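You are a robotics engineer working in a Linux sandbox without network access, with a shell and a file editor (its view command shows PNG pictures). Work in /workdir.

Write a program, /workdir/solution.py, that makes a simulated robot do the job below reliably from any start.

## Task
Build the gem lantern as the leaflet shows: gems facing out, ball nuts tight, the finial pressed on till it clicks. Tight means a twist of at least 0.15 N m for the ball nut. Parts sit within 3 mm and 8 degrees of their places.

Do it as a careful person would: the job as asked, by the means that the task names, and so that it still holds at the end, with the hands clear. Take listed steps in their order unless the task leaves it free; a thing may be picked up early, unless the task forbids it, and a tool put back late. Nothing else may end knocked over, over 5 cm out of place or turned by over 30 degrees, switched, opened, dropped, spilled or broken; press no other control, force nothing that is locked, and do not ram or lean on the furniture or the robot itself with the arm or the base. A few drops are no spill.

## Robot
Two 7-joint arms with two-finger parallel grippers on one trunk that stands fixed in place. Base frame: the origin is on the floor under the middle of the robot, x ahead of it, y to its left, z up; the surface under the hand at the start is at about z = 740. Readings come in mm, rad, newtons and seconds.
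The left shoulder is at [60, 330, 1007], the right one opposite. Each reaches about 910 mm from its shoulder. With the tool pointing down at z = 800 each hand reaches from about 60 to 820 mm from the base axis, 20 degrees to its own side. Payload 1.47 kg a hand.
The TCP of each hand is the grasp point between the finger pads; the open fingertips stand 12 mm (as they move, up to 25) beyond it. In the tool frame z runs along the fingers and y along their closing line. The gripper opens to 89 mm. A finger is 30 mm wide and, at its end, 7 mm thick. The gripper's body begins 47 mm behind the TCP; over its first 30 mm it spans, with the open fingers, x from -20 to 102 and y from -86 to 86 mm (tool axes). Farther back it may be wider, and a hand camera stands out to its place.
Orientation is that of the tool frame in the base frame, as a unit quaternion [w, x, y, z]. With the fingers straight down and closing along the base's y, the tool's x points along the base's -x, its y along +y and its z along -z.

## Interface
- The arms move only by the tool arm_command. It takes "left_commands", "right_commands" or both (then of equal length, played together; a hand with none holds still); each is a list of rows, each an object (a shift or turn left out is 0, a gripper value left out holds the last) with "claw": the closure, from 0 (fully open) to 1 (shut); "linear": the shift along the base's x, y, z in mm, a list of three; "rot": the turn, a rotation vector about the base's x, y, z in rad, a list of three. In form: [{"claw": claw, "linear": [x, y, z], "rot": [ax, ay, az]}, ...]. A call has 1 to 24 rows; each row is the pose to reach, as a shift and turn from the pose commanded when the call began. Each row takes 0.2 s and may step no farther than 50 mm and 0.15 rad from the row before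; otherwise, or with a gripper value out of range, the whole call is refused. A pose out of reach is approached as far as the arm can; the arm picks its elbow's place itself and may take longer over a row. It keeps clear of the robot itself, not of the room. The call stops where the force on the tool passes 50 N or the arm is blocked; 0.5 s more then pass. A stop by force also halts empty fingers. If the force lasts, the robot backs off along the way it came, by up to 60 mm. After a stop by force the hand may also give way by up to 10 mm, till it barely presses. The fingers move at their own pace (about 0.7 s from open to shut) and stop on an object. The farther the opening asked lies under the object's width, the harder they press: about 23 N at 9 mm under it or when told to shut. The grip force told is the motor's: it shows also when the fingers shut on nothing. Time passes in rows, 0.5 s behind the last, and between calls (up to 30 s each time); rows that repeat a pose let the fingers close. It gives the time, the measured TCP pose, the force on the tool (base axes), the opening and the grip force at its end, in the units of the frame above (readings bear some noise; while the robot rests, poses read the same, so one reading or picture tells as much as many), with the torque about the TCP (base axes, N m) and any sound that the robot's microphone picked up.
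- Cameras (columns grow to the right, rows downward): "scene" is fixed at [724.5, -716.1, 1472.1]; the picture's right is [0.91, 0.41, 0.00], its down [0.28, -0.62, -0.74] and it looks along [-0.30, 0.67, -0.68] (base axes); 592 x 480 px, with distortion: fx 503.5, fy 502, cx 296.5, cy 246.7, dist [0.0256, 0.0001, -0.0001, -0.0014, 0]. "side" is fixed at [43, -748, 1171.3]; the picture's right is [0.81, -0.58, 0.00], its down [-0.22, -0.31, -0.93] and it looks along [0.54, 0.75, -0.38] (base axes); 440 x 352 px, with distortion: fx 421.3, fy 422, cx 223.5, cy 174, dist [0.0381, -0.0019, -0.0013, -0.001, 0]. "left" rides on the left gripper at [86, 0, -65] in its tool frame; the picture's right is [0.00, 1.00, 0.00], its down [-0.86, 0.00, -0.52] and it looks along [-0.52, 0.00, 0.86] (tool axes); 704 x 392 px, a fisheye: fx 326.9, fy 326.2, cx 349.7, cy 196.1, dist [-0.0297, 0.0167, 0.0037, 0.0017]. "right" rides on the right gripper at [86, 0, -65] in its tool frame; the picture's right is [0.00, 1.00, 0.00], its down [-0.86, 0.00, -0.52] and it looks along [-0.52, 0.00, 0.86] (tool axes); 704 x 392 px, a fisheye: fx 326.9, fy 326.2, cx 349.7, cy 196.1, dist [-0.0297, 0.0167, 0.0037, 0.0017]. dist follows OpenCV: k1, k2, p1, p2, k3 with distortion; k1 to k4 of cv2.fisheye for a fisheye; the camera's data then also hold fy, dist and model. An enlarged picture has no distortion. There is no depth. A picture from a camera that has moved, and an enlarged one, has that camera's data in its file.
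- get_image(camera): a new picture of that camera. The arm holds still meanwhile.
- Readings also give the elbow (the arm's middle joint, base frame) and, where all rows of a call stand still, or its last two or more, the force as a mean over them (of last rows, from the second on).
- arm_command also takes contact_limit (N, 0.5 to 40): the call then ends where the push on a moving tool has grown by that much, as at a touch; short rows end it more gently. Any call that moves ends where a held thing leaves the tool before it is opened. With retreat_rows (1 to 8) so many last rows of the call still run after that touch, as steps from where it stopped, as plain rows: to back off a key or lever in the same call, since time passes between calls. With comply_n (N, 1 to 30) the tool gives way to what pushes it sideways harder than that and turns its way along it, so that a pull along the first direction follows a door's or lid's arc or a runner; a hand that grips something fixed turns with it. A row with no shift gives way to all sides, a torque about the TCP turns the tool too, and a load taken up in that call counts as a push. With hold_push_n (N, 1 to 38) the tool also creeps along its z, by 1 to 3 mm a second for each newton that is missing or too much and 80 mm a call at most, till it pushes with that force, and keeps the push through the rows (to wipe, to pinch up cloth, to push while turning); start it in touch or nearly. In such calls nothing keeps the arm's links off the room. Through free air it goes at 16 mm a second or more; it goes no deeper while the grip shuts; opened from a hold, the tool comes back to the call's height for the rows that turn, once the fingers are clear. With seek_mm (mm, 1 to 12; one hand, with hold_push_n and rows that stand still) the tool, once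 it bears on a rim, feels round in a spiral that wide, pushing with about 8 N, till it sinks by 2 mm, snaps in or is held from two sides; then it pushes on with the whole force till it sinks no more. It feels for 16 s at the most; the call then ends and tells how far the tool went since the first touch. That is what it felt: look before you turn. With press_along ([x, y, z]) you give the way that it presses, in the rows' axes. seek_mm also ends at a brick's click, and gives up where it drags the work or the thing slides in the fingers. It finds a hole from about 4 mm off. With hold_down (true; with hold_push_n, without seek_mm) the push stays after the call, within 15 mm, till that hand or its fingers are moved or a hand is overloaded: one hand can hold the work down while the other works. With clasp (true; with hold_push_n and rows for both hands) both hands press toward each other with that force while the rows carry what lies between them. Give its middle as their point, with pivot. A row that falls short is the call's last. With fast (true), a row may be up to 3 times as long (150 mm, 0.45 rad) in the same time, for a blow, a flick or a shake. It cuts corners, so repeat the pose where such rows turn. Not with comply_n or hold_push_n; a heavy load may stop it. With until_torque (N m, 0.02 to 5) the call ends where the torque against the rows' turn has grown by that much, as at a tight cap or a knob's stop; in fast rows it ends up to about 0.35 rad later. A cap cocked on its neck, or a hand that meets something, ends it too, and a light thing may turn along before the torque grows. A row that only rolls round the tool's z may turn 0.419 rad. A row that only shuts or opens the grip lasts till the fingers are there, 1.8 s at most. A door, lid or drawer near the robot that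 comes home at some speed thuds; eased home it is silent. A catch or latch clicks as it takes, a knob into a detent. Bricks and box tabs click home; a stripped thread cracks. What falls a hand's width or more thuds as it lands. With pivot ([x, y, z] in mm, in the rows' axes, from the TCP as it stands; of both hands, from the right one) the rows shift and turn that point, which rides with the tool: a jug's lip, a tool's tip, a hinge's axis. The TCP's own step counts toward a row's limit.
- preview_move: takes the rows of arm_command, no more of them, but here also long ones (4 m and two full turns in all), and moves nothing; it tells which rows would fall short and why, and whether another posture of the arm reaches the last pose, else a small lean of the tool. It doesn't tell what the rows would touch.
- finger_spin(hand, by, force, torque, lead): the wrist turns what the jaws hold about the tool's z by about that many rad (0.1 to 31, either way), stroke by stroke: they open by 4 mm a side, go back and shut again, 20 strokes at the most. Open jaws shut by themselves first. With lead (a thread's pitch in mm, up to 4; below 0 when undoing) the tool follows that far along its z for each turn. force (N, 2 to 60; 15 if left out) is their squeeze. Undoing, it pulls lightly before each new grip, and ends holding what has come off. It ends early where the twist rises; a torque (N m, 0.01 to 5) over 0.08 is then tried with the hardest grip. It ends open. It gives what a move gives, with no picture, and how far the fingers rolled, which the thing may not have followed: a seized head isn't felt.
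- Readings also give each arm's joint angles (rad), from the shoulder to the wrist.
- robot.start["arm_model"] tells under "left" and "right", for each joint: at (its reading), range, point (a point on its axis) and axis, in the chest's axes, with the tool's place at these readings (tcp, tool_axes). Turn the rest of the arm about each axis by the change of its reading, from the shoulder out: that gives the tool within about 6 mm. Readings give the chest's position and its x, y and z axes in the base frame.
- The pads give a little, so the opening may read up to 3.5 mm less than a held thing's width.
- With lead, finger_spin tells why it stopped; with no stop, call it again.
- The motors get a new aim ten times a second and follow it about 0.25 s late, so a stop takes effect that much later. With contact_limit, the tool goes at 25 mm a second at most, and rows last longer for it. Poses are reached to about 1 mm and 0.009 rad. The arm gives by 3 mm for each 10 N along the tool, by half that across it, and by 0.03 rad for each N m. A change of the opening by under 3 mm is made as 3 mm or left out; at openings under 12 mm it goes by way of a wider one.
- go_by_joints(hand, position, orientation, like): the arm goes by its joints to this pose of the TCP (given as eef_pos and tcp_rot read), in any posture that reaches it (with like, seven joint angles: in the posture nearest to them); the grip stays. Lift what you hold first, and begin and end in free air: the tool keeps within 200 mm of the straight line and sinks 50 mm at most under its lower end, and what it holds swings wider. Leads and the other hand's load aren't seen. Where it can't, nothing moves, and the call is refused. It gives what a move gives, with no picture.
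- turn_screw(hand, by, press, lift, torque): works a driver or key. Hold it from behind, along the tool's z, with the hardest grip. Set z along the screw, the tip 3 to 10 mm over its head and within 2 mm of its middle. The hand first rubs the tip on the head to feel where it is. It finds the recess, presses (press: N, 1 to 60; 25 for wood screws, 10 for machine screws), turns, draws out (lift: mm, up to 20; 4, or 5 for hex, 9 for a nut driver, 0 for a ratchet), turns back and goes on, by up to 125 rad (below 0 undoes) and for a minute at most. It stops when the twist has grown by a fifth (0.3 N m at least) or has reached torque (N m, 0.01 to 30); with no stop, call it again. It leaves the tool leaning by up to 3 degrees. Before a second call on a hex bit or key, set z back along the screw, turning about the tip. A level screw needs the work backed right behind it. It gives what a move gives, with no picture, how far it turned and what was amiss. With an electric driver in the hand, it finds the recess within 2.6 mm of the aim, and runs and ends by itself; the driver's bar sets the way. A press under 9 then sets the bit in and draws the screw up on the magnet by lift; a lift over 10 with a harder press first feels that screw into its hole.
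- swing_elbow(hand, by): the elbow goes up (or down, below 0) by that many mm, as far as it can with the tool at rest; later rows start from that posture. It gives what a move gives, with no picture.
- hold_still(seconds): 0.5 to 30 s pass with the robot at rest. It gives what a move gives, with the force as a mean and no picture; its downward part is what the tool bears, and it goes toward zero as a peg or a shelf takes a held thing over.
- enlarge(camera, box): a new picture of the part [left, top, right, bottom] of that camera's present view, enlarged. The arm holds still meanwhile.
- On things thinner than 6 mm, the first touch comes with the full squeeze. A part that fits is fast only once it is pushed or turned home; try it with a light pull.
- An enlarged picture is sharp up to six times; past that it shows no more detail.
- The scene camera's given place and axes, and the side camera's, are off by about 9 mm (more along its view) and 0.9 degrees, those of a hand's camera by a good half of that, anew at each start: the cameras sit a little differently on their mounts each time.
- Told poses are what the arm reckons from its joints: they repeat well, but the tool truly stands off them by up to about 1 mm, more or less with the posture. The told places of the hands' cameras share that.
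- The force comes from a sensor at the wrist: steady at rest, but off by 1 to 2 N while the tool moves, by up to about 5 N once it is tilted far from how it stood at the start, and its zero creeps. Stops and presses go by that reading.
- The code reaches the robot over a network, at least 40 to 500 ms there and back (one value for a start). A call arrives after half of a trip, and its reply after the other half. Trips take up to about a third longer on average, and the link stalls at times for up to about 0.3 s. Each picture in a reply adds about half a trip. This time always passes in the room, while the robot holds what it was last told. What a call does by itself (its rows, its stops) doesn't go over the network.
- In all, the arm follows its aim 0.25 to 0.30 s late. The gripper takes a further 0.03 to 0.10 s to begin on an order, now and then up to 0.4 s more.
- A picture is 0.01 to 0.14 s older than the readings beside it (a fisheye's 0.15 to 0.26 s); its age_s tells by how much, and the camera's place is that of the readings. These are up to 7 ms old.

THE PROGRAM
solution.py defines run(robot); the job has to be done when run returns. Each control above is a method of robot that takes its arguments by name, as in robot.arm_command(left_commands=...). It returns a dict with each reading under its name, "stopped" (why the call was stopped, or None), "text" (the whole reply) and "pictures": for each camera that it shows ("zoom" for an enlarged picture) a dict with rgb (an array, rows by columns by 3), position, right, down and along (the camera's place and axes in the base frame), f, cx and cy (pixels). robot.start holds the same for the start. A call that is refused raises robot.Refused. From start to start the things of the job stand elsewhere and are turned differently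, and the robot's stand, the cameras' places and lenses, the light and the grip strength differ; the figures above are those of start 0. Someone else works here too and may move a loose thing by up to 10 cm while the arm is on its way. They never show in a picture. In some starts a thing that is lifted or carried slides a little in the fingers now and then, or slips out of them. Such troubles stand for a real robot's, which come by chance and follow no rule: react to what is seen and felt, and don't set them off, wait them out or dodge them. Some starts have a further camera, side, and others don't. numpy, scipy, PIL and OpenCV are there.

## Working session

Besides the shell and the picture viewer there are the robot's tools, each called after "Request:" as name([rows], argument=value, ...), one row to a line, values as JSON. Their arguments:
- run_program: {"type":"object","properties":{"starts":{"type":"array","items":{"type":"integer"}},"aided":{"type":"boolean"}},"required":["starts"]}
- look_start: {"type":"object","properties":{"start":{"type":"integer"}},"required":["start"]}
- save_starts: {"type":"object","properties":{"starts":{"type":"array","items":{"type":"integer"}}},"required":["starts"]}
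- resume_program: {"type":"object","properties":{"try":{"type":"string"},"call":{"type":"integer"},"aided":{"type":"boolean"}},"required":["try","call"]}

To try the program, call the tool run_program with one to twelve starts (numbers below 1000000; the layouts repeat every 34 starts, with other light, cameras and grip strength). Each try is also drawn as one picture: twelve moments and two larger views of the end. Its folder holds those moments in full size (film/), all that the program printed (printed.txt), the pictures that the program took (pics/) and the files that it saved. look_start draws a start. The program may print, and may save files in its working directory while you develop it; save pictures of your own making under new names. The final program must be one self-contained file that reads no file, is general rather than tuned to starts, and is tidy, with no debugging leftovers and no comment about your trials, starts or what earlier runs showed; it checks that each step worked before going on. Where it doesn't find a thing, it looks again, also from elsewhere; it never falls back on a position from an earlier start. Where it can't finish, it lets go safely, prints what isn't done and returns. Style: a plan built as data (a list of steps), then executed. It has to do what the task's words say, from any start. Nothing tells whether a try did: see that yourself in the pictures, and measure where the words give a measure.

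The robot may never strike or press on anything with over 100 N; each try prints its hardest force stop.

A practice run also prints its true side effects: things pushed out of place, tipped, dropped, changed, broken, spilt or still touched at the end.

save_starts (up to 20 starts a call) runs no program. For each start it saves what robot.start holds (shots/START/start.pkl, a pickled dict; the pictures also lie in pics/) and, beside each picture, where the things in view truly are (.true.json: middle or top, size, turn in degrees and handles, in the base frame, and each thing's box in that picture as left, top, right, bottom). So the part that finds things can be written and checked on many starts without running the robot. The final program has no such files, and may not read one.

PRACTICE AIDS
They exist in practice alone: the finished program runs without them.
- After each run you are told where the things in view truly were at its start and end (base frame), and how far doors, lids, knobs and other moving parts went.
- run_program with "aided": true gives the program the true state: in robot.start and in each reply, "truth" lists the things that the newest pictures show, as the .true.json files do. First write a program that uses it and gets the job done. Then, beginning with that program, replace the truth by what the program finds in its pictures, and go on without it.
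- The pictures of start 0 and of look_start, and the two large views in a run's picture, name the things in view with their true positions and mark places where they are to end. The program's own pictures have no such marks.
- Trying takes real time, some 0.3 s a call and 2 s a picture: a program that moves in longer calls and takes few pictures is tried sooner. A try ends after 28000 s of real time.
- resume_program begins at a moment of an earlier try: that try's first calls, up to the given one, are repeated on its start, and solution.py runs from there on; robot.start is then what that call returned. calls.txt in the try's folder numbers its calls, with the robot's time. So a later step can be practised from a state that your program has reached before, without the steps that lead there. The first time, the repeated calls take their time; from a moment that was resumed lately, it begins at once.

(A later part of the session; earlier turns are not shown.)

```bash
cd /workdir; cat src/d_scene.py src/e_grasp.py
```

```text
# ---------------------------------------------------------------- the table and what is on it

CELL = 2.0
GRID = np.stack(np.meshgrid(np.arange(-100, 1200, CELL), np.arange(-800, 800, CELL), indexing="ij"), -1)
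MIDDLE = np.array([480.0, -30.0])


def cells(points):
    at = np.round((points[..., :2] - GRID[0, 0]) / CELL).astype(int)
    return np.clip(at[..., 0], 0, GRID.shape[0] - 1), np.clip(at[..., 1], 0, GRID.shape[1] - 1)


def footprint(solids, frame, origin=GRID[0, 0], size=GRID.shape[:2]):
    mask = np.zeros(size, np.uint8)
    for solid in solids:
        at = (apply(frame, solid.corners)[:, 1::-1] - origin[::-1]) * 16 / CELL
        cv2.fillConvexPoly(mask, cv2.convexHull(at.astype(np.int32)), 1, shift=4)
    return mask


def grown(image, by):
    size = 2 * int(round(by / CELL)) + 1
    return cv2.dilate(image, cv2.getStructuringElement(cv2.MORPH_ELLIPSE, (size, size)))


def clutter(views):
    """A plan of the table: 0 where some picture sees it bare, 1 where none does."""
    points = np.dstack([GRID, np.full(GRID.shape[:2], TABLE + 8)])
    least = np.ones(GRID.shape[:2], np.float32)
    for view in views:
        least = np.fmin(least, norm(view.hues(points)))
    return np.clip((least - 0.05) / 0.07, 0, 1)


class Room:
    """The heights of the things, widened by three margins."""
    MARGINS = (2, 6, 14)

    def __init__(self, cover):
        top = np.zeros(GRID.shape[:2], np.float32)
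        for shape, frame in cover:
            for solid in shape.solids:
                at = np.nonzero(footprint([solid], frame))
                planes, levels = solid.planes @ inverse(frame), apply(frame, solid.corners)[:, 2]
                up = planes[planes[:, 2] > 0.05]
                roof = (-(GRID[at] @ up[:, :2].T + up[:, 3]) / up[:, 2]).min(1)
                top[at] = np.maximum(top[at], np.clip(roof, levels.min(), levels.max()))
        self.maps = [np.maximum(grown(top, margin) + margin / 2, TABLE) for margin in self.MARGINS]

    def around(self, points):
        """The widest margin that the points keep from all things; 0 if they meet one."""
        at = cells(points)
        return max([m for m, top in zip(self.MARGINS, self.maps) if np.all(points[..., 2] > top[at])], default=0)


def hue_shares(views, points, cover):
    """For each hue, the share of the points that show it."""
    hues = np.vstack([view.hues(points[None])[0][view.shows(points, cover)] for view in views])
    nearest = norm(hues[:, None] - np.array(list(HUES.values()))).argmin(1)
    return {hue: np.sum(nearest == k) / max(len(nearest), 1) for k, hue in enumerate(HUES)}


def core(shape):
    """Points spread through a shape's largest solid."""
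    corners = max((solid.corners for solid in shape.solids), key=lambda c: np.ptp(c, axis=0).prod())
    return np.vstack([corners.mean(0) + k * (corners - corners.mean(0)) for k in (0.3, 0.5, 0.7)])


def moved(thing):
    """A thing's frame by parameters: a shift, a turn about the vertical, and turns about its own x and y."""
    pivot = shift(*thing.middle)
    local = inverse(pivot) @ thing.frame
    return lambda x: shift(*x[:3]) @ pivot @ turn(z=x[3]) @ local @ turn(*x[4:6])


class Scene:
    """Where the things are."""

    def __init__(self, shoulders):
        self.things = [Thing(kind, turn(z=90), lost=True) for kind in STOCK]
        self.base = self.things[STOCK.index(BASE)]
        for kind, (part, slots) in RACKED.items():
            self.things += [Thing(part, turn(z=90) @ slot, self.things[STOCK.index(kind)]) for slot in slots]
        self.within_reach = np.min([norm(GRID - s[:2]) for s in shoulders], 0) < 1000
        self.within_reach &= (GRID[..., 0] > 150) & (np.abs(GRID[..., 1]) < 640)
        self.bare = np.zeros(GRID.shape[:2], np.uint8)

    @property
    def lantern(self):
        return [self.base, *self.riders(self.base)]

    def riders(self, carrier):
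        return [thing for thing in self.things if thing.on is carrier]

    def loose(self, kind):
        return [thing for thing in self.things if thing.kind is kind and thing.on is not self.base and thing.known]

    def occupant(self, seat):
        place = self.base.frame @ seat.frame
        parts = [t for t in self.riders(self.base) if t.kind is seat.kind and t.known]
        return next((part for part in parts if norm((part.frame - place)[:3, 3]) < 15), None)

    def cover(self, *but):
        return [(t.kind.shape, t.frame) for t in self.things if t.known and t not in but]

    def put(self, thing, frame):
        """Gives a thing a new frame; what it carries goes along."""
        for rider in self.riders(thing):
            rider.frame = frame @ inverse(thing.frame) @ rider.frame
        thing.frame = frame

    def carry(self, thing, frame, on):
        """Notes that the robot has taken a thing elsewhere; its old place is bare now."""
        if not thing.on:
            self.bare |= grown(footprint(thing.kind.shape.solids, thing.frame), 8)
        self.put(thing, frame)
        thing.on = on

    def lose(self, thing):
        """Marks a thing as lost, and with it the rack that may have taken it along."""
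        for each in (thing, thing.on or thing):
            each.lost = True

    def missing(self):
        return [thing.kind.name for thing in self.things if thing.lost]

    def measure(self, thing, views, span=5.0, level=0.0):
        """Fits a thing to the views. Gives its frame, and the share of its outline that was found.

        It may be off by span to the side, and by level in height.
        """
        kind, upright, cover = thing.kind, lean(thing.frame) < 20, self.cover(thing)
        sightings = [Sighting(view, kind.shape, moved(thing), cover, shade=kind.shade) for view in views]
        step = max(1.0, span / 6)
        swing = np.degrees(step / max(norm(thing.corners[:, :2] - thing.middle[:2]).max(), 15)) * 1.5
        round_, leaning = upright and kind.period < 90, upright and kind is PANE
        x = search(sightings, np.zeros(6), (0, span, step), (1, span, step), (3, 0 if round_ else 3 * swing, swing),
                   (4, 4 * leaning * (span > 4), 2))
        spread = [5, 5, level, 0 if round_ else 10, 2 * leaning, 0]
        x, share = fit(sightings, x, spread, (1.5 * step, 1.2, 0.8, 0.5, 0.4))
        return moved(thing)(x), share

    def proposals(self, kind, plan):
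        """The frames at which the kind's footprint stands out most in the plan."""
        found, shape = [], kind.shape
        for rest in kind.rests:
            period = 360 if lean(rest) > 20 else kind.period if kind.period >= 90 else 1
            yaws = np.arange(-45, 46, 3) if kind is LEAFLET else np.arange(0, period, min(15, 360 / kind.shape.radius))
            size = 2 * int((norm(apply(rest, kind.shape.corners)[:, :2]).max() + 12) / CELL) + 1
            best, best_yaw = np.full(plan.shape, -1.0), np.zeros(plan.shape)
            for yaw in yaws:
                inside = footprint(shape.solids, turn(z=yaw) @ rest, np.full(2, -CELL * (size // 2)), (size, size))
                rim = grown(inside, 8) - grown(inside, 2)
                response = cv2.filter2D(plan, -1, (inside / inside.sum() - rim / rim.sum()).astype(np.float32))
                best_yaw[response > best] = yaw
                best = np.maximum(best, response)
            peaks = np.nonzero((best == ndimage.maximum_filter(best, 15)) & (best > 0.3) & self.within_reach)
            found += [(best[at], shift(*GRID[at], TABLE) @ turn(z=best_yaw[at]) @ rest) for at in zip(*peaks)]
        return sorted(found, key=lambda entry: -entry[0])

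    def clearest(self, trial, views, but):
        """The three views that show a thing best."""
        points, cover = apply(trial.frame, core(trial.kind.shape)), self.cover(*but)
        clear = [(view.shows(points, cover).mean(), view) for view in views]
        clear.sort(key=lambda entry: norm(entry[1].frame[:3, 3] - trial.middle) / (entry[0] + 0.01) ** 2)
        return [view for part, view in clear[:3] if part > 0.4 * clear[0][0]]

    def judge(self, thing, frame, views):
        """How well the views agree with a lost thing at this frame, and its better frame."""
        kind, trial = thing.kind, Thing(thing.kind, frame)
        views = self.clearest(trial, views, [thing])
        if not views:
            return 0.0, frame
        shares = hue_shares(views, apply(frame, core(kind.shape)), self.cover())
        colour = sum(shares[hue] for hue in kind.hues) * (2 if kind is PANE else 1)
        if colour < 0.3:
            return 0.0, frame
        fits = [self.measure(trial, [view]) for view in views]
        frame = max(fits, key=lambda entry: entry[1])[0]
        for rider in self.riders(thing):
            fits.append(self.measure(Thing(rider.kind, frame @ inverse(thing.frame) @ rider.frame), views[:1]))
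        return np.mean([share for _, share in fits]) * min(1.0, colour + 0.3), frame

    def find(self, thing, views, plan):
        """Looks for a lost thing where it was, and wherever no known thing stands."""
        kind, plan = thing.kind, plan.copy()
        for shape, frame in self.cover():
            plan[grown(footprint(shape.solids, frame), 2) > 0] = 0
        judged = [(*self.judge(thing, thing.frame, views), 0.6)] if thing.frame[2, 3] > 0 else []
        for response, frame in self.proposals(kind, plan)[:8]:
            if self.riders(thing):
                frame = frame @ turn(z=-round(heading((inverse(thing.frame) @ frame)[:3, 0]) / kind.period) * kind.period)
            if all(response > score * earlier for score, _, earlier in judged):
                judged.append((*self.judge(thing, frame, views), response))
        note(kind.name, [(round(s, 2), round(r, 2), f[:2, 3].round().tolist(), round(lean(f))) for s, f, r in judged if s > 0])
        score, frame, response = max(judged, key=lambda entry: entry[0] * entry[2], default=(0, None, 0))
        if score * response > 0.2:
            if norm(frame[:3, 3] - thing.frame[:3, 3]) > 15:
                thing.on = None
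            self.put(thing, frame)
            thing.lost = False

    def update(self, views):
        """Looks for all lost things in new views of the table."""
        plan = clutter(views)
        self.bare = (plan < 0.5).astype(np.uint8)
        for thing in self.things:
            if thing.lost:
                self.find(thing, views, plan)
        for pane in self.loose(PANE):
            if not pane.hue:
                points = apply(pane.frame, [[x, 0, z] for x in range(-30, 31, 6) for z in (50, 60, 70, 80, 90)])
                pane.hue = max(PANE.hues, key=hue_shares(views, points, self.cover(pane)).get)

    def free_spots(self, radius):
        """Places on the bare table with room around them, the roomiest in the robot's middle first."""
        free = self.bare.copy()
        for shape, frame in self.cover():
            free[footprint(shape.solids, frame) > 0] = 0
        room = CELL * cv2.distanceTransform(free, cv2.DIST_L2, 5) - radius
        worth = np.where(room > 12, np.minimum(room, 55) - 0.25 * norm(GRID - MIDDLE), -np.inf)
        while worth.max() > -np.inf:
            spot = GRID[np.unravel_index(worth.argmax(), worth.shape)]
            worth[norm(GRID - spot) < 60] = -np.inf
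            yield spot


# ---------------------------------------------------------------- choosing grasps

PITCHES = (0, 15, 30, 45, 55, -15, -35, -45)
CROWDING = {0: np.inf, 2: 3.0, 6: 0.7, 14: 0.0}


@dataclass
class Seat:
    """A part's place. It enters its mates depth above there, and is clear of them at hover."""
    kind: Kind
    frame: np.ndarray
    depth: float = 0.0
    hover: float = 25.0
    mates: tuple = ()
    hue: str = None

    @property
    def spins(self):
        """The turns about its own axis that leave the part as good in this seat."""
        if self.kind is BASE:
            return [0]
        return range(0, 360, self.kind.period if self.kind.period > 30 else 15)


@dataclass
class Grasp:
    hand: Hand
    thing: Thing
    in_hand: np.ndarray
    width: float
    cost: float = 0.0
    taken_at: np.ndarray = None

    @property
    def tool(self):
        return self.thing.frame @ inverse(self.in_hand)

    @property
    def opening(self):
        return min(self.width + 16, FULL_OPENING)

    def rise(self, tool):
        """How far the open hand has to rise from this frame to be well clear of the thing."""
        tips = apply(tool, jaws(round(self.opening)).corners)[:, 2].min()
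        return apply(tool @ self.in_hand, self.thing.kind.shape.corners)[:, 2].max() + 25 - tips

    @property
    def above(self):
        return self.hand.raised(self.tool, self.rise(self.tool))


def strain(hand, tool, rise):
    """How ill the arm can take a pose and rise from it; infinite if it cannot."""
    reach = min(hand.reach_left(tool) - 3, hand.reach_left(shift(z=rise) @ tool))
    if reach < 7 or lean(tool) < 120:
        return np.inf
    twist = abs(hand.winding(tool) - 180)
    return 5 * np.exp(-reach / 20) + 2 * (twist / 148) ** 4 + (180 - lean(tool)) / 15 if twist < 148 else np.inf


def crowding(room, tool, openings):
    return CROWDING[room.around(apply(tool, np.vstack([gripper(round(w)).skin for w in openings])))]


def holds(thing):
    """The ways to hold a thing as it stands or lies: its frame in the tool's, and the grip."""
    upright = lean(thing.frame) < 20
    for grip in GRIPS[thing.kind]:
        point = apply(thing.frame, [0, grip.off_middle, grip.height])
        room_below = grip.height - grip.floor if upright else min(point[2] - TABLE - 1.5, 12)
        for way, pitch in itertools.product(grip.ways, PITCHES):
            closing = thing.frame[:3, :3] @ unit(way)
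            if abs(closing[2]) < 0.12:
                level = turn(z=heading(closing) - 90) @ turn(x=np.degrees(np.arcsin(closing[2])))
                sine, cosine = np.sin(np.radians(pitch)), np.cos(np.radians(pitch))
                aside = 12.5 * sine
                depth = (room_below - abs(sine) * (15.25 - abs(aside))) / cosine
                tool = shift(*point) @ level @ turn(y=pitch) @ DOWN @ shift(aside, 0, depth - fingertip(grip.width))
                if depth > 1.5:
                    yield inverse(tool) @ thing.frame, grip


def grasps(hands, thing, room):
    """The grasps that the arms can take, best first."""
    found = []
    for (in_hand, grip), hand in itertools.product(holds(thing), hands):
        grasp = Grasp(hand, thing, in_hand, grip.width)
        grasp.cost = strain(hand, grasp.tool, grasp.rise(grasp.tool))
        if grasp.cost < np.inf:
            grasp.cost += crowding(room, grasp.tool, (grip.width, grasp.opening))
        if grasp.cost < np.inf:
            found.append(grasp)
    return sorted(found, key=lambda grasp: grasp.cost)


def best_setting(grasp, seat, origin, room):
    """The cost of the best way to set a part in a seat with this grasp, and its turn there."""
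    hand, best, winding = grasp.hand, (np.inf, 0), grasp.hand.winding(grasp.tool)
    for spin in seat.spins:
        tool = origin @ seat.frame @ turn(z=spin) @ inverse(grasp.in_hand)
        cost = strain(hand, tool, max(seat.hover, grasp.rise(tool) - 8))
        if cost < best[0]:
            cost += abs(hand.winding(tool) - winding) / 400
            cost += 0.6 * (1 - hand.side * tool[1, 0] + 0.3 * hand.side * tool[1, 2]) if seat.mates else 0
        if cost < best[0]:
            best = min(best, (cost + crowding(room, tool, (grasp.width, grasp.width + 10)), spin))
    return best


def best_transfer(options, seat, origin, room):
    """Of these grasps, the one that takes its thing straight to a seat best, after its cost."""
    best = (np.inf, None)
    for grasp in options:
        if grasp.cost < best[0]:
            cost = grasp.cost + best_setting(grasp, seat, origin, room)[0]
            if cost < best[0]:
                best = (cost, grasp)
    return best


def stopovers(kind, scene):
    """Seats on the bare table, in each way that a part of this kind can rest there."""
    for spot in itertools.islice(scene.free_spots(norm(kind.shape.corners[:, :2]).max() + 5), 4):
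        for rest in kind.rests:
            for yaw in (0,) if lean(rest) < 20 else (0, 90, 180, 270):
                yield Seat(kind, shift(*spot, TABLE) @ turn(z=yaw) @ rest)


def best_stopover(options, scene, room, onward, limit=np.inf):
    """The best of these grasps to take its thing to a stopover, and the stopover.

    onward gives the cost of going on with the thing as it stands there. Together they stay under limit.
    """
    best = (None, None)
    for stopover in stopovers(options[0].thing.kind, scene) if options else ():
        cost, grasp = best_transfer(options, stopover, np.eye(4), room)
        if cost < limit:
            cost += onward(Thing(stopover.kind, stopover.frame))
        if cost < limit:
            best, limit = (grasp, stopover), cost
    return best


def next_transfer(hands, seat, scene):
    """The grasp to go on with to fill a seat, and the stopover if the part cannot go there directly."""
    options = [hand.grasp for hand in hands if hand.grasp]
    room, lantern = Room(scene.cover(*(grasp.thing for grasp in options))), scene.base.frame
    if not options:
        for thing in scene.loose(seat.kind):
            options += grasps(hands, thing, Room(scene.cover(thing))) if thing.hue == seat.hue else []
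        options.sort(key=lambda grasp: grasp.cost)
    cost, direct = best_transfer(options, seat, lantern, room)
    grasp, stopover = None, None
    if cost > 8 + 5 * (seat.kind is FINIAL) and seat.kind is not PANE:
        grasp, stopover = best_stopover(
            options, scene, room, lambda thing: 2 + best_transfer(grasps(hands, thing, room), seat, lantern, room)[0], cost)
    note("plan", seat.kind.name, cost, (grasp or direct) and (grasp or direct).hand.name, stopover and stopover.frame[:2, 3])
    return grasp or direct, stopover
```

```bash
cd /workdir; cat src/f_build.py
```

```text
# ---------------------------------------------------------------- building

HIGH = 1046.0
LOOKOUTS = np.array([(380, 400), (540, 420), (700, 380), (680, 120), (530, 110), (370, 110)])
LOOKOUT_SHIFTS = ((0, 0), (-45, -70), (-20, 60))
WIDE = np.array([[x, y, 100] for x in (-80, 80) for y in (-64, 40)])
PECKS = [np.zeros(3), *circle(0.9, 0, sides=6), *circle(1.8, 0, sides=10)]
BUILT = Shape([block([-62, 62], [-62, 62], [0, 146])])
SLACK = {NUT: 7.8, FINIAL: 7, DOME: 4, POST: 2.3}


def swept(frames, points):
    frames = np.array(frames)
    return np.einsum("fij,pj->fpi", frames[:, :3, :3], points) + frames[:, None, :3, 3]


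class Builder:
    def __init__(self, robot):
        readings = dict(robot.start)
        self.hands = [Hand(robot, name, readings) for name in ("left", "right")]
        self.scene = Scene([hand.shoulder for hand in self.hands])
        self.shifts = itertools.cycle(LOOKOUT_SHIFTS)
        self.parallax = np.zeros(3)
        self.latest = None

    @property
    def clicked(self):
        return any(sound in hand.heard for hand in self.hands for sound in ("snap", "click"))

    def other(self, hand):
        return self.hands[hand is self.hands[0]]

    # -------- getting about

    def route(self, hand, goal):
        """Goals that lead over the things to a goal, no higher than they have to."""
        points, load = gripper(round(hand.opening)).skin[::3], hand.grasp and hand.grasp.thing
        if load:
            part = apply(hand.grasp.in_hand, load.kind.shape.skin)
            points = np.vstack([points, part, part + [0, 0, 10]])
        room, start = Room(self.scene.cover(load)), hand.pose

        def raised(frame, level):
            return hand.raised(frame, level - frame[2, 3])

        def drawn_in(frame, by):
            return shift(*-by * unit(heading(frame[:3, 3] - hand.shoulder))) @ frame

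        for margin, inward, level in itertools.product((14, 6), (0, 70, 140), np.arange(goal[2, 3], 1150, 20)):
            goals = [raised(start, level), raised(goal, level)]
            if inward:
                goals[1:1] = [raised(drawn_in(start, inward), level), raised(drawn_in(goal, inward), level)]
            frames = hand.path(goals, 25, since=1)
            if room.around(swept(frames, points)) >= margin and min(map(hand.reach_left, frames)) > 3:
                return [*goals, goal]
        raise Trouble(f"no free way for the {hand.name} hand")

    def travel(self, hand, goal):
        """Takes the working hand to a goal; the idle one gives way if it has to."""
        if not hand.grasp:
            hand.raise_elbow()
        goals, idle = self.route(hand, goal), self.other(hand)
        frames, corners = hand.path(goals), gripper(round(FULL_OPENING)).corners
        gap = cKDTree(apply(idle.pose, corners)).query(swept(frames, corners))[0].min()
        if gap < 90 or min((frame[1, 3] - idle.pose[1, 3]) * hand.side for frame in frames) < 60:
            self.park(idle)
        hand.move(*goals)

    def park(self, hand):
        goal = tool_frame([330, 520 * hand.side, HIGH], 180)
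        if norm(goal[:3, 3] - hand.pose[:3, 3]) > 10:
            hand.move(*self.route(hand, goal))
            hand.raise_elbow()

    def watch(self, hand):
        """Puts the idle hand where its camera sees the lantern from the side."""
        room, base, options = Room(self.scene.cover()), self.scene.base.frame, []
        busy = cKDTree(apply(self.other(hand).pose, gripper(round(FULL_OPENING)).skin))
        for bearing, distance in itertools.product(hand.side * np.arange(60, 141, 10), (350, 390)):
            eye = base[:3, 3] + distance * unit(bearing) + [0, 0, 330]
            tool = tool_frame(eye, bearing + 180, -28) @ shift(*-CAMERA[:3, 3])
            slant = abs(wrap(bearing - heading(base[:3, 0]), 90))
            cost = strain(hand, tool, 0) + crowding(room, tool, [FULL_OPENING]) + distance / 100
            cost += 20 * (busy.query(apply(tool, gripper(round(FULL_OPENING)).corners))[0].min() < 70)
            options.append((cost + abs(abs(bearing) - 100) / 25 + abs(slant - 27) / 15, len(options), tool))
        tool = min(options)[2]
        if norm(tool[:3, 3] - hand.pose[:3, 3]) > 30 or norm(tool[:3, 0] - hand.pose[:3, 0]) > 0.1:
            hand.move(*self.route(hand, tool))
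        if hand.opening < 80:
            hand.open_to(FULL_OPENING)

    # -------- looking

    def survey(self):
        """Looks for the lost things from above, each time from other places."""
        views, lookouts = [], LOOKOUTS + next(self.shifts)
        for hand in self.hands:
            self.park(hand)
        for hand in [hand for hand in self.hands if not hand.grasp]:
            own = []
            hand.open_to(FULL_OPENING)
            for x, y in lookouts:
                hand.move(tool_frame([x, y * hand.side, HIGH], 180, 15))
                hand.settle()
                if hand.calibrated or hand.calibrate():
                    own.append(hand.look(apply(hand.pose @ CAMERA, WIDE)))
            self.park(hand)
            if not own:
                raise Trouble(f"the {hand.name} camera does not show its fingers clearly")
            hand.learn_table(own)
            views += own
        self.scene.update(views)

    def locate(self, hand, thing, span, views=()):
        """Measures a thing from close by, also in earlier views; it counts as lost if it is not there."""
        hand.settle()
        views = [*views, hand.look(thing.corners)]
        frame, share = self.scene.measure(thing, views, span, level=1.5)
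        note("see", thing.kind.name, hand.name, frame[:3, 3], (frame - thing.frame)[:3, 3], lean(frame), share)
        debug([Sighting(view, thing.kind.shape, lambda x: frame, self.scene.cover(thing)) for view in views[-1:]], None)
        if share < 0.45:
            self.scene.lose(thing)
            raise Trouble(f"the {thing.kind.name} is no longer where it was")
        self.scene.put(thing, frame)

    def look_at_face(self, grasp):
        """A view of a pane from the side that its gems should be on."""
        hand, pane = grasp.hand, grasp.thing
        for aside in (85, 65, 45):
            goal = hand.raised(shift(*aside * pane.frame[:3, 1]) @ grasp.above, 25)
            if hand.reach_left(goal) > 6:
                self.travel(hand, goal)
                hand.settle()
                return hand.look(pane.corners)
        raise Trouble("the pane's face cannot be seen")

    def align(self, hand, seat, spin, close):
        """Measures the held part against the lantern with both cameras; gives the tool's seated frame."""
        grasp, base, witness = hand.grasp, self.scene.base, self.other(hand)
        part, target = grasp.thing, base.frame @ seat.frame @ turn(z=spin)
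        mouth = apply(target, [0, 0, seat.depth])
        kinds = seat.mates if close else (*seat.mates, BASE, TOP)
        guides = [thing for thing in self.scene.lantern if thing.kind in kinds and thing is not part]
        points = np.vstack([apply(hand.pose @ grasp.in_hand, part.kind.shape.corners), base.corners])
        if close:
            across = apply(target, part.kind.shape.corners)[:, :2] - mouth[:2]
            points = mouth + np.array([[*(xy + 14 * xy / norm(xy)), z] for xy in across for z in (-22, 32)])
        hand.settle()
        own, side = hand.look(points), witness.look(points)
        side.cover.append((gripper(round(hand.opening)), own.tool))
        pivot, pads = shift(*mouth), shift(z=fingertip(hand.opening) - 12)

        def lantern(x):
            return shift(*x[0:3]) @ pivot @ turn(*x[3:6]) @ inverse(pivot)

        def in_hand(x):
            return pads @ nudge(x[6:12]) @ inverse(pads) @ grasp.in_hand

        def sightings(thing, place):
            cover = self.scene.cover(thing, part) + [(part.kind.shape, own.tool @ grasp.in_hand)] * (thing is not part)
            return [Sighting(view, thing.kind.shape, place, cover, camera, thing.kind.shade, 600 if close else 300)
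                    for view, camera in ((own, None), (side, lambda x: shift(*x[12:15]) @ side.frame))]

        held = sightings(part, lambda x: own.tool @ in_hand(x))
        fixed = [sightings(t, lambda x, t=t: lantern(x) @ t.frame) for t in guides]
        by_own, by_side = [pair[0] for pair in fixed], [pair[1] for pair in fixed]
        x, twist, tilt = np.zeros(15), 2 if seat.kind.period in (30, 90) else 0, 0.1 if seat.kind is NUT else 3
        if close:
            x[12:15] = self.parallax
            spread = [1, 1, 1, 0, 0, 0.1, 0.5, 0.2, 0.5, 0.1, 0.1 * tilt, 0.1 * twist, 1, 1, 1]
        else:
            across = 12 + int(abs(side.frame[1, 0]) > abs(side.frame[0, 0]))
            x = search(by_own, x, (0, 5, 0.8), (1, 5, 0.8))
            x, _ = fit(by_own, x, [3, 3, 0, 0, 0, 2] + [0] * 9)
            x = search(by_side, x, (across, 8, 0.8), (14, 8, 0.8))
            x, _ = fit(by_side, x, [0] * 12 + [3, 3, 3])
            x = search(held, x, (6, 10, 0.8), (8, 14, 0.8), (10, 4 * tilt, 1.5))
            spread = [3, 3, 3, 0.2, 0.2, 2, 3, 0.5, 3, 0.3, tilt, twist, 3, 3, 3]
        x, _ = fit(held + by_own + by_side, x, spread)
        shares = [fit(group, x, [1e-3] * 15, (0.4,))[1] for group in (held, held[1:], by_own, by_side)]
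        note(" close" if close else " align", x, np.array(shares))
        debug(held + by_own + by_side, x)
        if not close and shares[3] < 0.35:
            self.scene.lose(base)
            raise Trouble("the lantern is no longer where it was")
        if not close and shares[0] < 0.45:
            raise Trouble(f"the {part.kind.name} is not seen in the fingers")
        grasp.in_hand, self.parallax = in_hand(x), x[12:15]
        if not close:
            self.scene.put(base, shift(*x[:2]) @ pivot @ turn(z=x[5]) @ inverse(pivot) @ base.frame)
        return lantern(x) @ target @ inverse(own.tool @ grasp.in_hand) @ hand.pose

    # -------- handling

    def reach_for(self, grasp):
        """Brings the open fingers round a thing, by eye."""
        hand, thing = grasp.hand, grasp.thing
        hand.open_to(grasp.opening)
        views = [self.look_at_face(grasp)] if thing.kind is PANE else []
        self.travel(hand, grasp.above)
        self.locate(hand, thing, 10, views)
        note(" gems", [Sighting(v, GEMS, lambda x: thing.frame).strength(None) for v in views]) if views else None
        if views and Sighting(views[0], GEMS, lambda x: thing.frame).strength(None) < 0.11:
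            thing.frame = thing.frame @ turn(z=180)
            raise Trouble("the pane's gems are on its other side")
        hand.move(shift(z=-15) @ grasp.above)
        if hand.feel(shift(z=3) @ grasp.tool, 5, 4):
            hand.move(grasp.above)
            raise Trouble(f"the fingers met something on their way to the {thing.kind.name}")
        self.locate(hand, thing, 3, views)
        hand.move(grasp.tool)

    def take(self, grasp):
        hand = grasp.hand
        self.reach_for(grasp)
        hand.open_to(grasp.width - 10)
        note(" grip", hand.opening, hand.force, hand.readings[hand.name + "_grasp_force"], 180 - lean(hand.pose))
        if not -4 < hand.opening - grasp.width < 2.5:
            hand.open_to(grasp.opening)
            raise Trouble(f"the fingers did not close on the {grasp.thing.kind.name}")
        hand.grasp = self.latest = grasp
        grasp.taken_at = hand.pose

    def let_go(self, hand):
        """Opens the hand and lifts it off the part."""
        grasp, hand.grasp = hand.grasp, None
        hand.open_to(hand.opening + 12)
        hand.move(hand.raised(hand.pose, grasp.rise(hand.pose)))

    def set_down(self, hand, seat):
        """Puts the held part on the table."""
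        grasp = hand.grasp
        cost, spin = best_setting(grasp, seat, np.eye(4), Room(self.scene.cover(grasp.thing)))
        if cost == np.inf:
            raise Trouble(f"no way to put the {seat.kind.name} down")
        frame = seat.frame @ turn(z=spin)
        seated = frame @ inverse(grasp.in_hand)
        self.travel(hand, shift(z=seat.hover) @ seated)
        if not hand.feel(shift(z=-6) @ seated, 3, 1.5) or hand.pose[2, 3] > seated[2, 3] + 15:
            raise Trouble(f"the {seat.kind.name} did not come to rest on the table")
        note(" set", seat.kind.name, (hand.pose - seated)[:3, 3])
        self.scene.carry(grasp.thing, frame, None)
        self.let_go(hand)
        self.locate(hand, grasp.thing, 10)

    def fetch(self, seat):
        """Gives the hand that holds the part for a seat, in a grasp that takes it there."""
        for _ in range(4):
            grasp, stopover = next_transfer(self.hands, seat, self.scene)
            if not grasp:
                break
            if not grasp.hand.grasp:
                self.take(grasp)
            if not stopover:
                return grasp.hand
            self.set_down(grasp.hand, stopover)
        raise Trouble(f"no {seat.kind.name} can be taken to its place")

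    def approach(self, hand, seat, spin):
        """Brings the held part just over its seat, by eye; gives the tool's seated frame."""
        grasp, hover, corners = hand.grasp, shift(z=seat.hover), seat.kind.shape.corners
        place = self.scene.base.frame @ seat.frame @ turn(z=spin)
        self.travel(hand, hover @ place @ inverse(grasp.in_hand))
        self.scene.carry(grasp.thing, place, self.scene.base)
        self.watch(self.other(hand))
        for _ in range(3):
            seated = self.align(hand, seat, spin, close=False)
            miss = apply(hover @ seated @ grasp.in_hand, corners) - apply(hand.pose @ grasp.in_hand, corners)
            hand.move(hover @ seated)
            if norm(miss).max() < 4:
                break
        if hand.feel(shift(z=seat.depth + 8) @ seated, 4, 4):
            raise Trouble(f"the {seat.kind.name} met something above its place")
        return self.align(hand, seat, spin, close=True)

    def lead_in(self, hand, seat, seated):
        """Sets one corner of a pane in its groove and slides it home there, so the other finds room."""
        in_hand = hand.grasp.in_hand
        for x, z, tilt in ((-1.5, 6, 4), (-1.5, -0.8, 4), (1.3, -0.8, 4), (1.0, -5, 0), (0, -9, 0)):
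            met = hand.feel(seated @ in_hand @ shift(x, 0, seat.depth + z) @ turn(y=tilt) @ inverse(in_hand), 4, 1)
            if met:
                note("  lead met", x, z, hand.force)
            if met and x < 1.2:
                return

    def lower(self, hand, seat, seated):
        """Feels the part down into its seat, trying beside the spot wherever it bears on a rim."""
        levels = {seat.depth + 4: 2, seat.depth + 1.5: 1, max(seat.depth - 4, 0): 0.7, 7: 4, -4: 0.7}
        for k, aside in enumerate(PECKS):
            line, height = shift(*aside) @ seated, hand.pose[2, 3] - seated[2, 3]
            if k:
                hand.move(shift(z=2.5) @ hand.pose, shift(z=height + 2) @ line)
            for level, step in sorted(levels.items(), reverse=True):
                if level < height and hand.feel(shift(z=level) @ line, 5, step):
                    hand.move(shift(z=-1.5) @ hand.pose)
                    break
            note("  down", seat.kind.name, aside[:2], (hand.pose - seated)[:3, 3], hand.force)
            if hand.pose[2, 3] < seated[2, 3] + SLACK.get(seat.kind, 3):
                return
        raise Trouble(f"the {seat.kind.name} did not go in")

    # -------- steps

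    def find_things(self):
        for hand in self.hands:
            hand.move(shift(z=max(0, HIGH - hand.pose[2, 3])) @ hand.pose)
        for _ in LOOKOUT_SHIFTS:
            self.survey()
            if not self.scene.missing():
                return
        raise Trouble("not found: " + ", ".join(self.scene.missing()))

    def fetch_base(self):
        """Draws the base in a little, if the arm at the racks does not reach over all of it."""
        base, racks = self.scene.base, self.scene.loose(PANE_RACK)
        hand = min(self.hands, key=lambda hand: norm(hand.shoulder - racks[0].middle))
        stations = np.vstack([square(44, 180), circle(44, 229, sides=4)])

        def reach(step):
            return min(hand.reach_left(tool_frame(point + step, 0)) for point in apply(base.frame, stations))

        if reach(0) > 25:
            return
        room, options = Room(self.scene.cover(base)), []
        plinth = apply(base.frame, Shape(BASE.shape.solids[:1]).skin) + [0, 0, 4]
        for length, way in itertools.product(range(6, 160, 8), range(0, 360, 10)):
            step = length * unit(way)
            margins = [room.around(plinth + part * step) for part in np.arange(1, 0, -20 / length)]
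            if min(margins) >= 6:
                worth = 3 * min(reach(step), 40) + 2 * margins[0] - length
                options.append((reach(step) < 10, -worth, length, way))
        *_, length, way = min(options)
        note("base", reach(0), length, way, reach(length * unit(way)))
        seat = Seat(BASE, shift(*length * unit(way)) @ base.frame)
        _, grasp = best_transfer(grasps(self.hands, base, room), seat, np.eye(4), room)
        if not grasp:
            raise Trouble("the base is out of reach")
        self.take(grasp)
        hand, there = grasp.hand, shift(*length * unit(way)) @ grasp.tool
        hand.move(shift(z=6) @ grasp.tool, shift(z=6) @ there, shift(z=-1) @ there, step=6)
        self.scene.carry(base, there @ grasp.in_hand, None)
        self.let_go(hand)
        self.locate(hand, base, 10)

    def make_room(self):
        """Moves the things aside that the fingers could not get at beside the built lantern."""
        scene = self.scene
        for thing in [thing for kind in (NUT, DOME, FINIAL) for thing in scene.loose(kind)]:
            built = Room([*scene.cover(thing), (BUILT, scene.base.frame)])

            def hardship(trial):
                return min((grasp.cost for grasp in grasps(self.hands, trial, built)), default=np.inf)

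            if norm(thing.middle - scene.base.middle) < 220 and hardship(thing) == np.inf:
                room = Room(scene.cover(thing))
                grasp, stopover = best_stopover(grasps(self.hands, thing, room), scene, room, hardship)
                note("room", thing.kind.name, thing.middle, stopover and stopover.frame[:2, 3])
                if grasp:
                    self.take(grasp)
                    self.set_down(grasp.hand, stopover)

    def fit_part(self, seat):
        """Sets a part in its seat, unless it has come to be there, and sees that it is."""
        if self.latest and self.latest.hand.grasp or not self.scene.occupant(seat):
            hand = self.fetch(seat)
            grasp = hand.grasp
            for each in self.hands:
                each.heard = ""
            _, spin = best_setting(grasp, seat, self.scene.base.frame, Room(self.scene.cover(grasp.thing)))
            seated = self.approach(hand, seat, spin)
            if seat.kind is PANE:
                self.lead_in(hand, seat, seated)
            self.lower(hand, seat, seated)
            if seat.kind in (NUT, FINIAL):
                grasp.thing.frame = shift(z=hand.pose[2, 3] - seated[2, 3]) @ grasp.thing.frame
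            self.let_go(hand)
        else:
            self.travel(self.latest.hand, self.latest.above)
        self.inspect(self.latest.hand, self.latest.thing)

    def inspect(self, hand, part):
        """Sees that a part of the lantern is where it belongs."""
        place = part.frame
        self.locate(hand, part, 3)
        miss, part.frame = norm((part.frame - place)[:3, 3]), place
        if miss > 6:
            self.scene.lose(part)
            raise Trouble(f"the {part.kind.name} is not in its place")

    def upright_grasp(self, seat):
        """The best grasp from straight above on the part in a seat; an empty seat is filled first."""
        if not self.scene.occupant(seat) or self.latest.hand.grasp:
            self.fit_part(seat)
        part = self.scene.occupant(seat)
        options = [g for g in grasps(self.hands, part, Room(self.scene.cover(part))) if lean(g.tool) > 175]
        if not options:
            raise Trouble(f"the {seat.kind.name} is out of reach")
        return min(options, key=lambda g: g.cost + 0.5 * (g.hand is not self.latest.hand)
                   + 0.3 * norm(g.tool[:3, 0] - g.hand.pose[:3, 0]))

    def tighten(self, seat):
        """Runs a nut down its rod till the twist rises, and sees that it lies on the top."""
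        grasp = self.upright_grasp(seat)
        hand, nut, tight = grasp.hand, grasp.thing, False
        self.reach_for(grasp)
        for _ in range(6):
            reply = hand.call("finger_spin", hand=hand.name, by=15, force=15, torque=0.25, lead=0.8)
            note("spin", reply["text"].split("chest axes")[1].split("\n", 1)[-1].replace("\n", " | "))
            self.locate(hand, nut, 4)
            if tight := "rose to the torque" in reply["text"]:
                break
            hand.move(shift(*(nut.frame - hand.pose @ grasp.in_hand)[:3, 3]) @ hand.pose)
        hand.move(hand.raised(hand.pose, grasp.rise(hand.pose)))
        place = self.scene.base.frame @ seat.frame
        note(" nut z", (nut.frame - place)[:3, 3])
        if not tight or nut.frame[2, 3] > place[2, 3] + 3:
            raise Trouble("the nut is not tight on the top")
        nut.frame = place

    def press(self, seat):
        """Pushes the finial down with the shut fingers till it is heard to click."""
        grasp = self.upright_grasp(seat)
        hand, finial = grasp.hand, grasp.thing
        hand.open_to(grasp.opening)
        self.travel(hand, grasp.above)
        self.locate(hand, finial, 5)
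        hand.open_to(0)
        hand.move(grasp.above)
        if not hand.feel(shift(z=-32) @ grasp.above, 4, 2):
            raise Trouble("the fingers did not meet the finial")
        for push in (28, 37):
            if not self.clicked:
                z = hand.pose[2, 3]
                r = hand.command([{}] * 15, hold_push_n=push)
                note("press", push, hand.heard, hand.pose[2, 3] - z, hand.force, hand.opening, r["text"].split("chest axes")[1].split("\n", 1)[-1].replace("\n", " | "))
        hand.move(grasp.above)
        note(" up", (hand.pose - grasp.above)[:3, 3])
        hand.open_to(grasp.opening)
        self.inspect(hand, finial)
        if not self.clicked:
            raise Trouble("the finial does not click")

    def withdraw(self):
        """Parks the hands; what one still holds goes back to where it was taken."""
        for hand in self.hands:
            if hand.grasp and not hand.slipped:
                self.travel(hand, hand.raised(hand.grasp.taken_at, 50))
                hand.feel(hand.grasp.taken_at, 3, 2)
                self.let_go(hand)
            hand.grasp = None
        for hand in self.hands:
            self.park(hand)

    def recover(self):
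        """Gets ready for another try after a trouble."""
        for hand in self.hands:
            if hand.slipped:
                self.scene.lose(hand.grasp.thing)
                hand.grasp = None
        for hand in self.hands:
            if abs(hand.joints[0]) > 2:
                self.park(hand)
        if self.scene.missing():
            self.survey()
```

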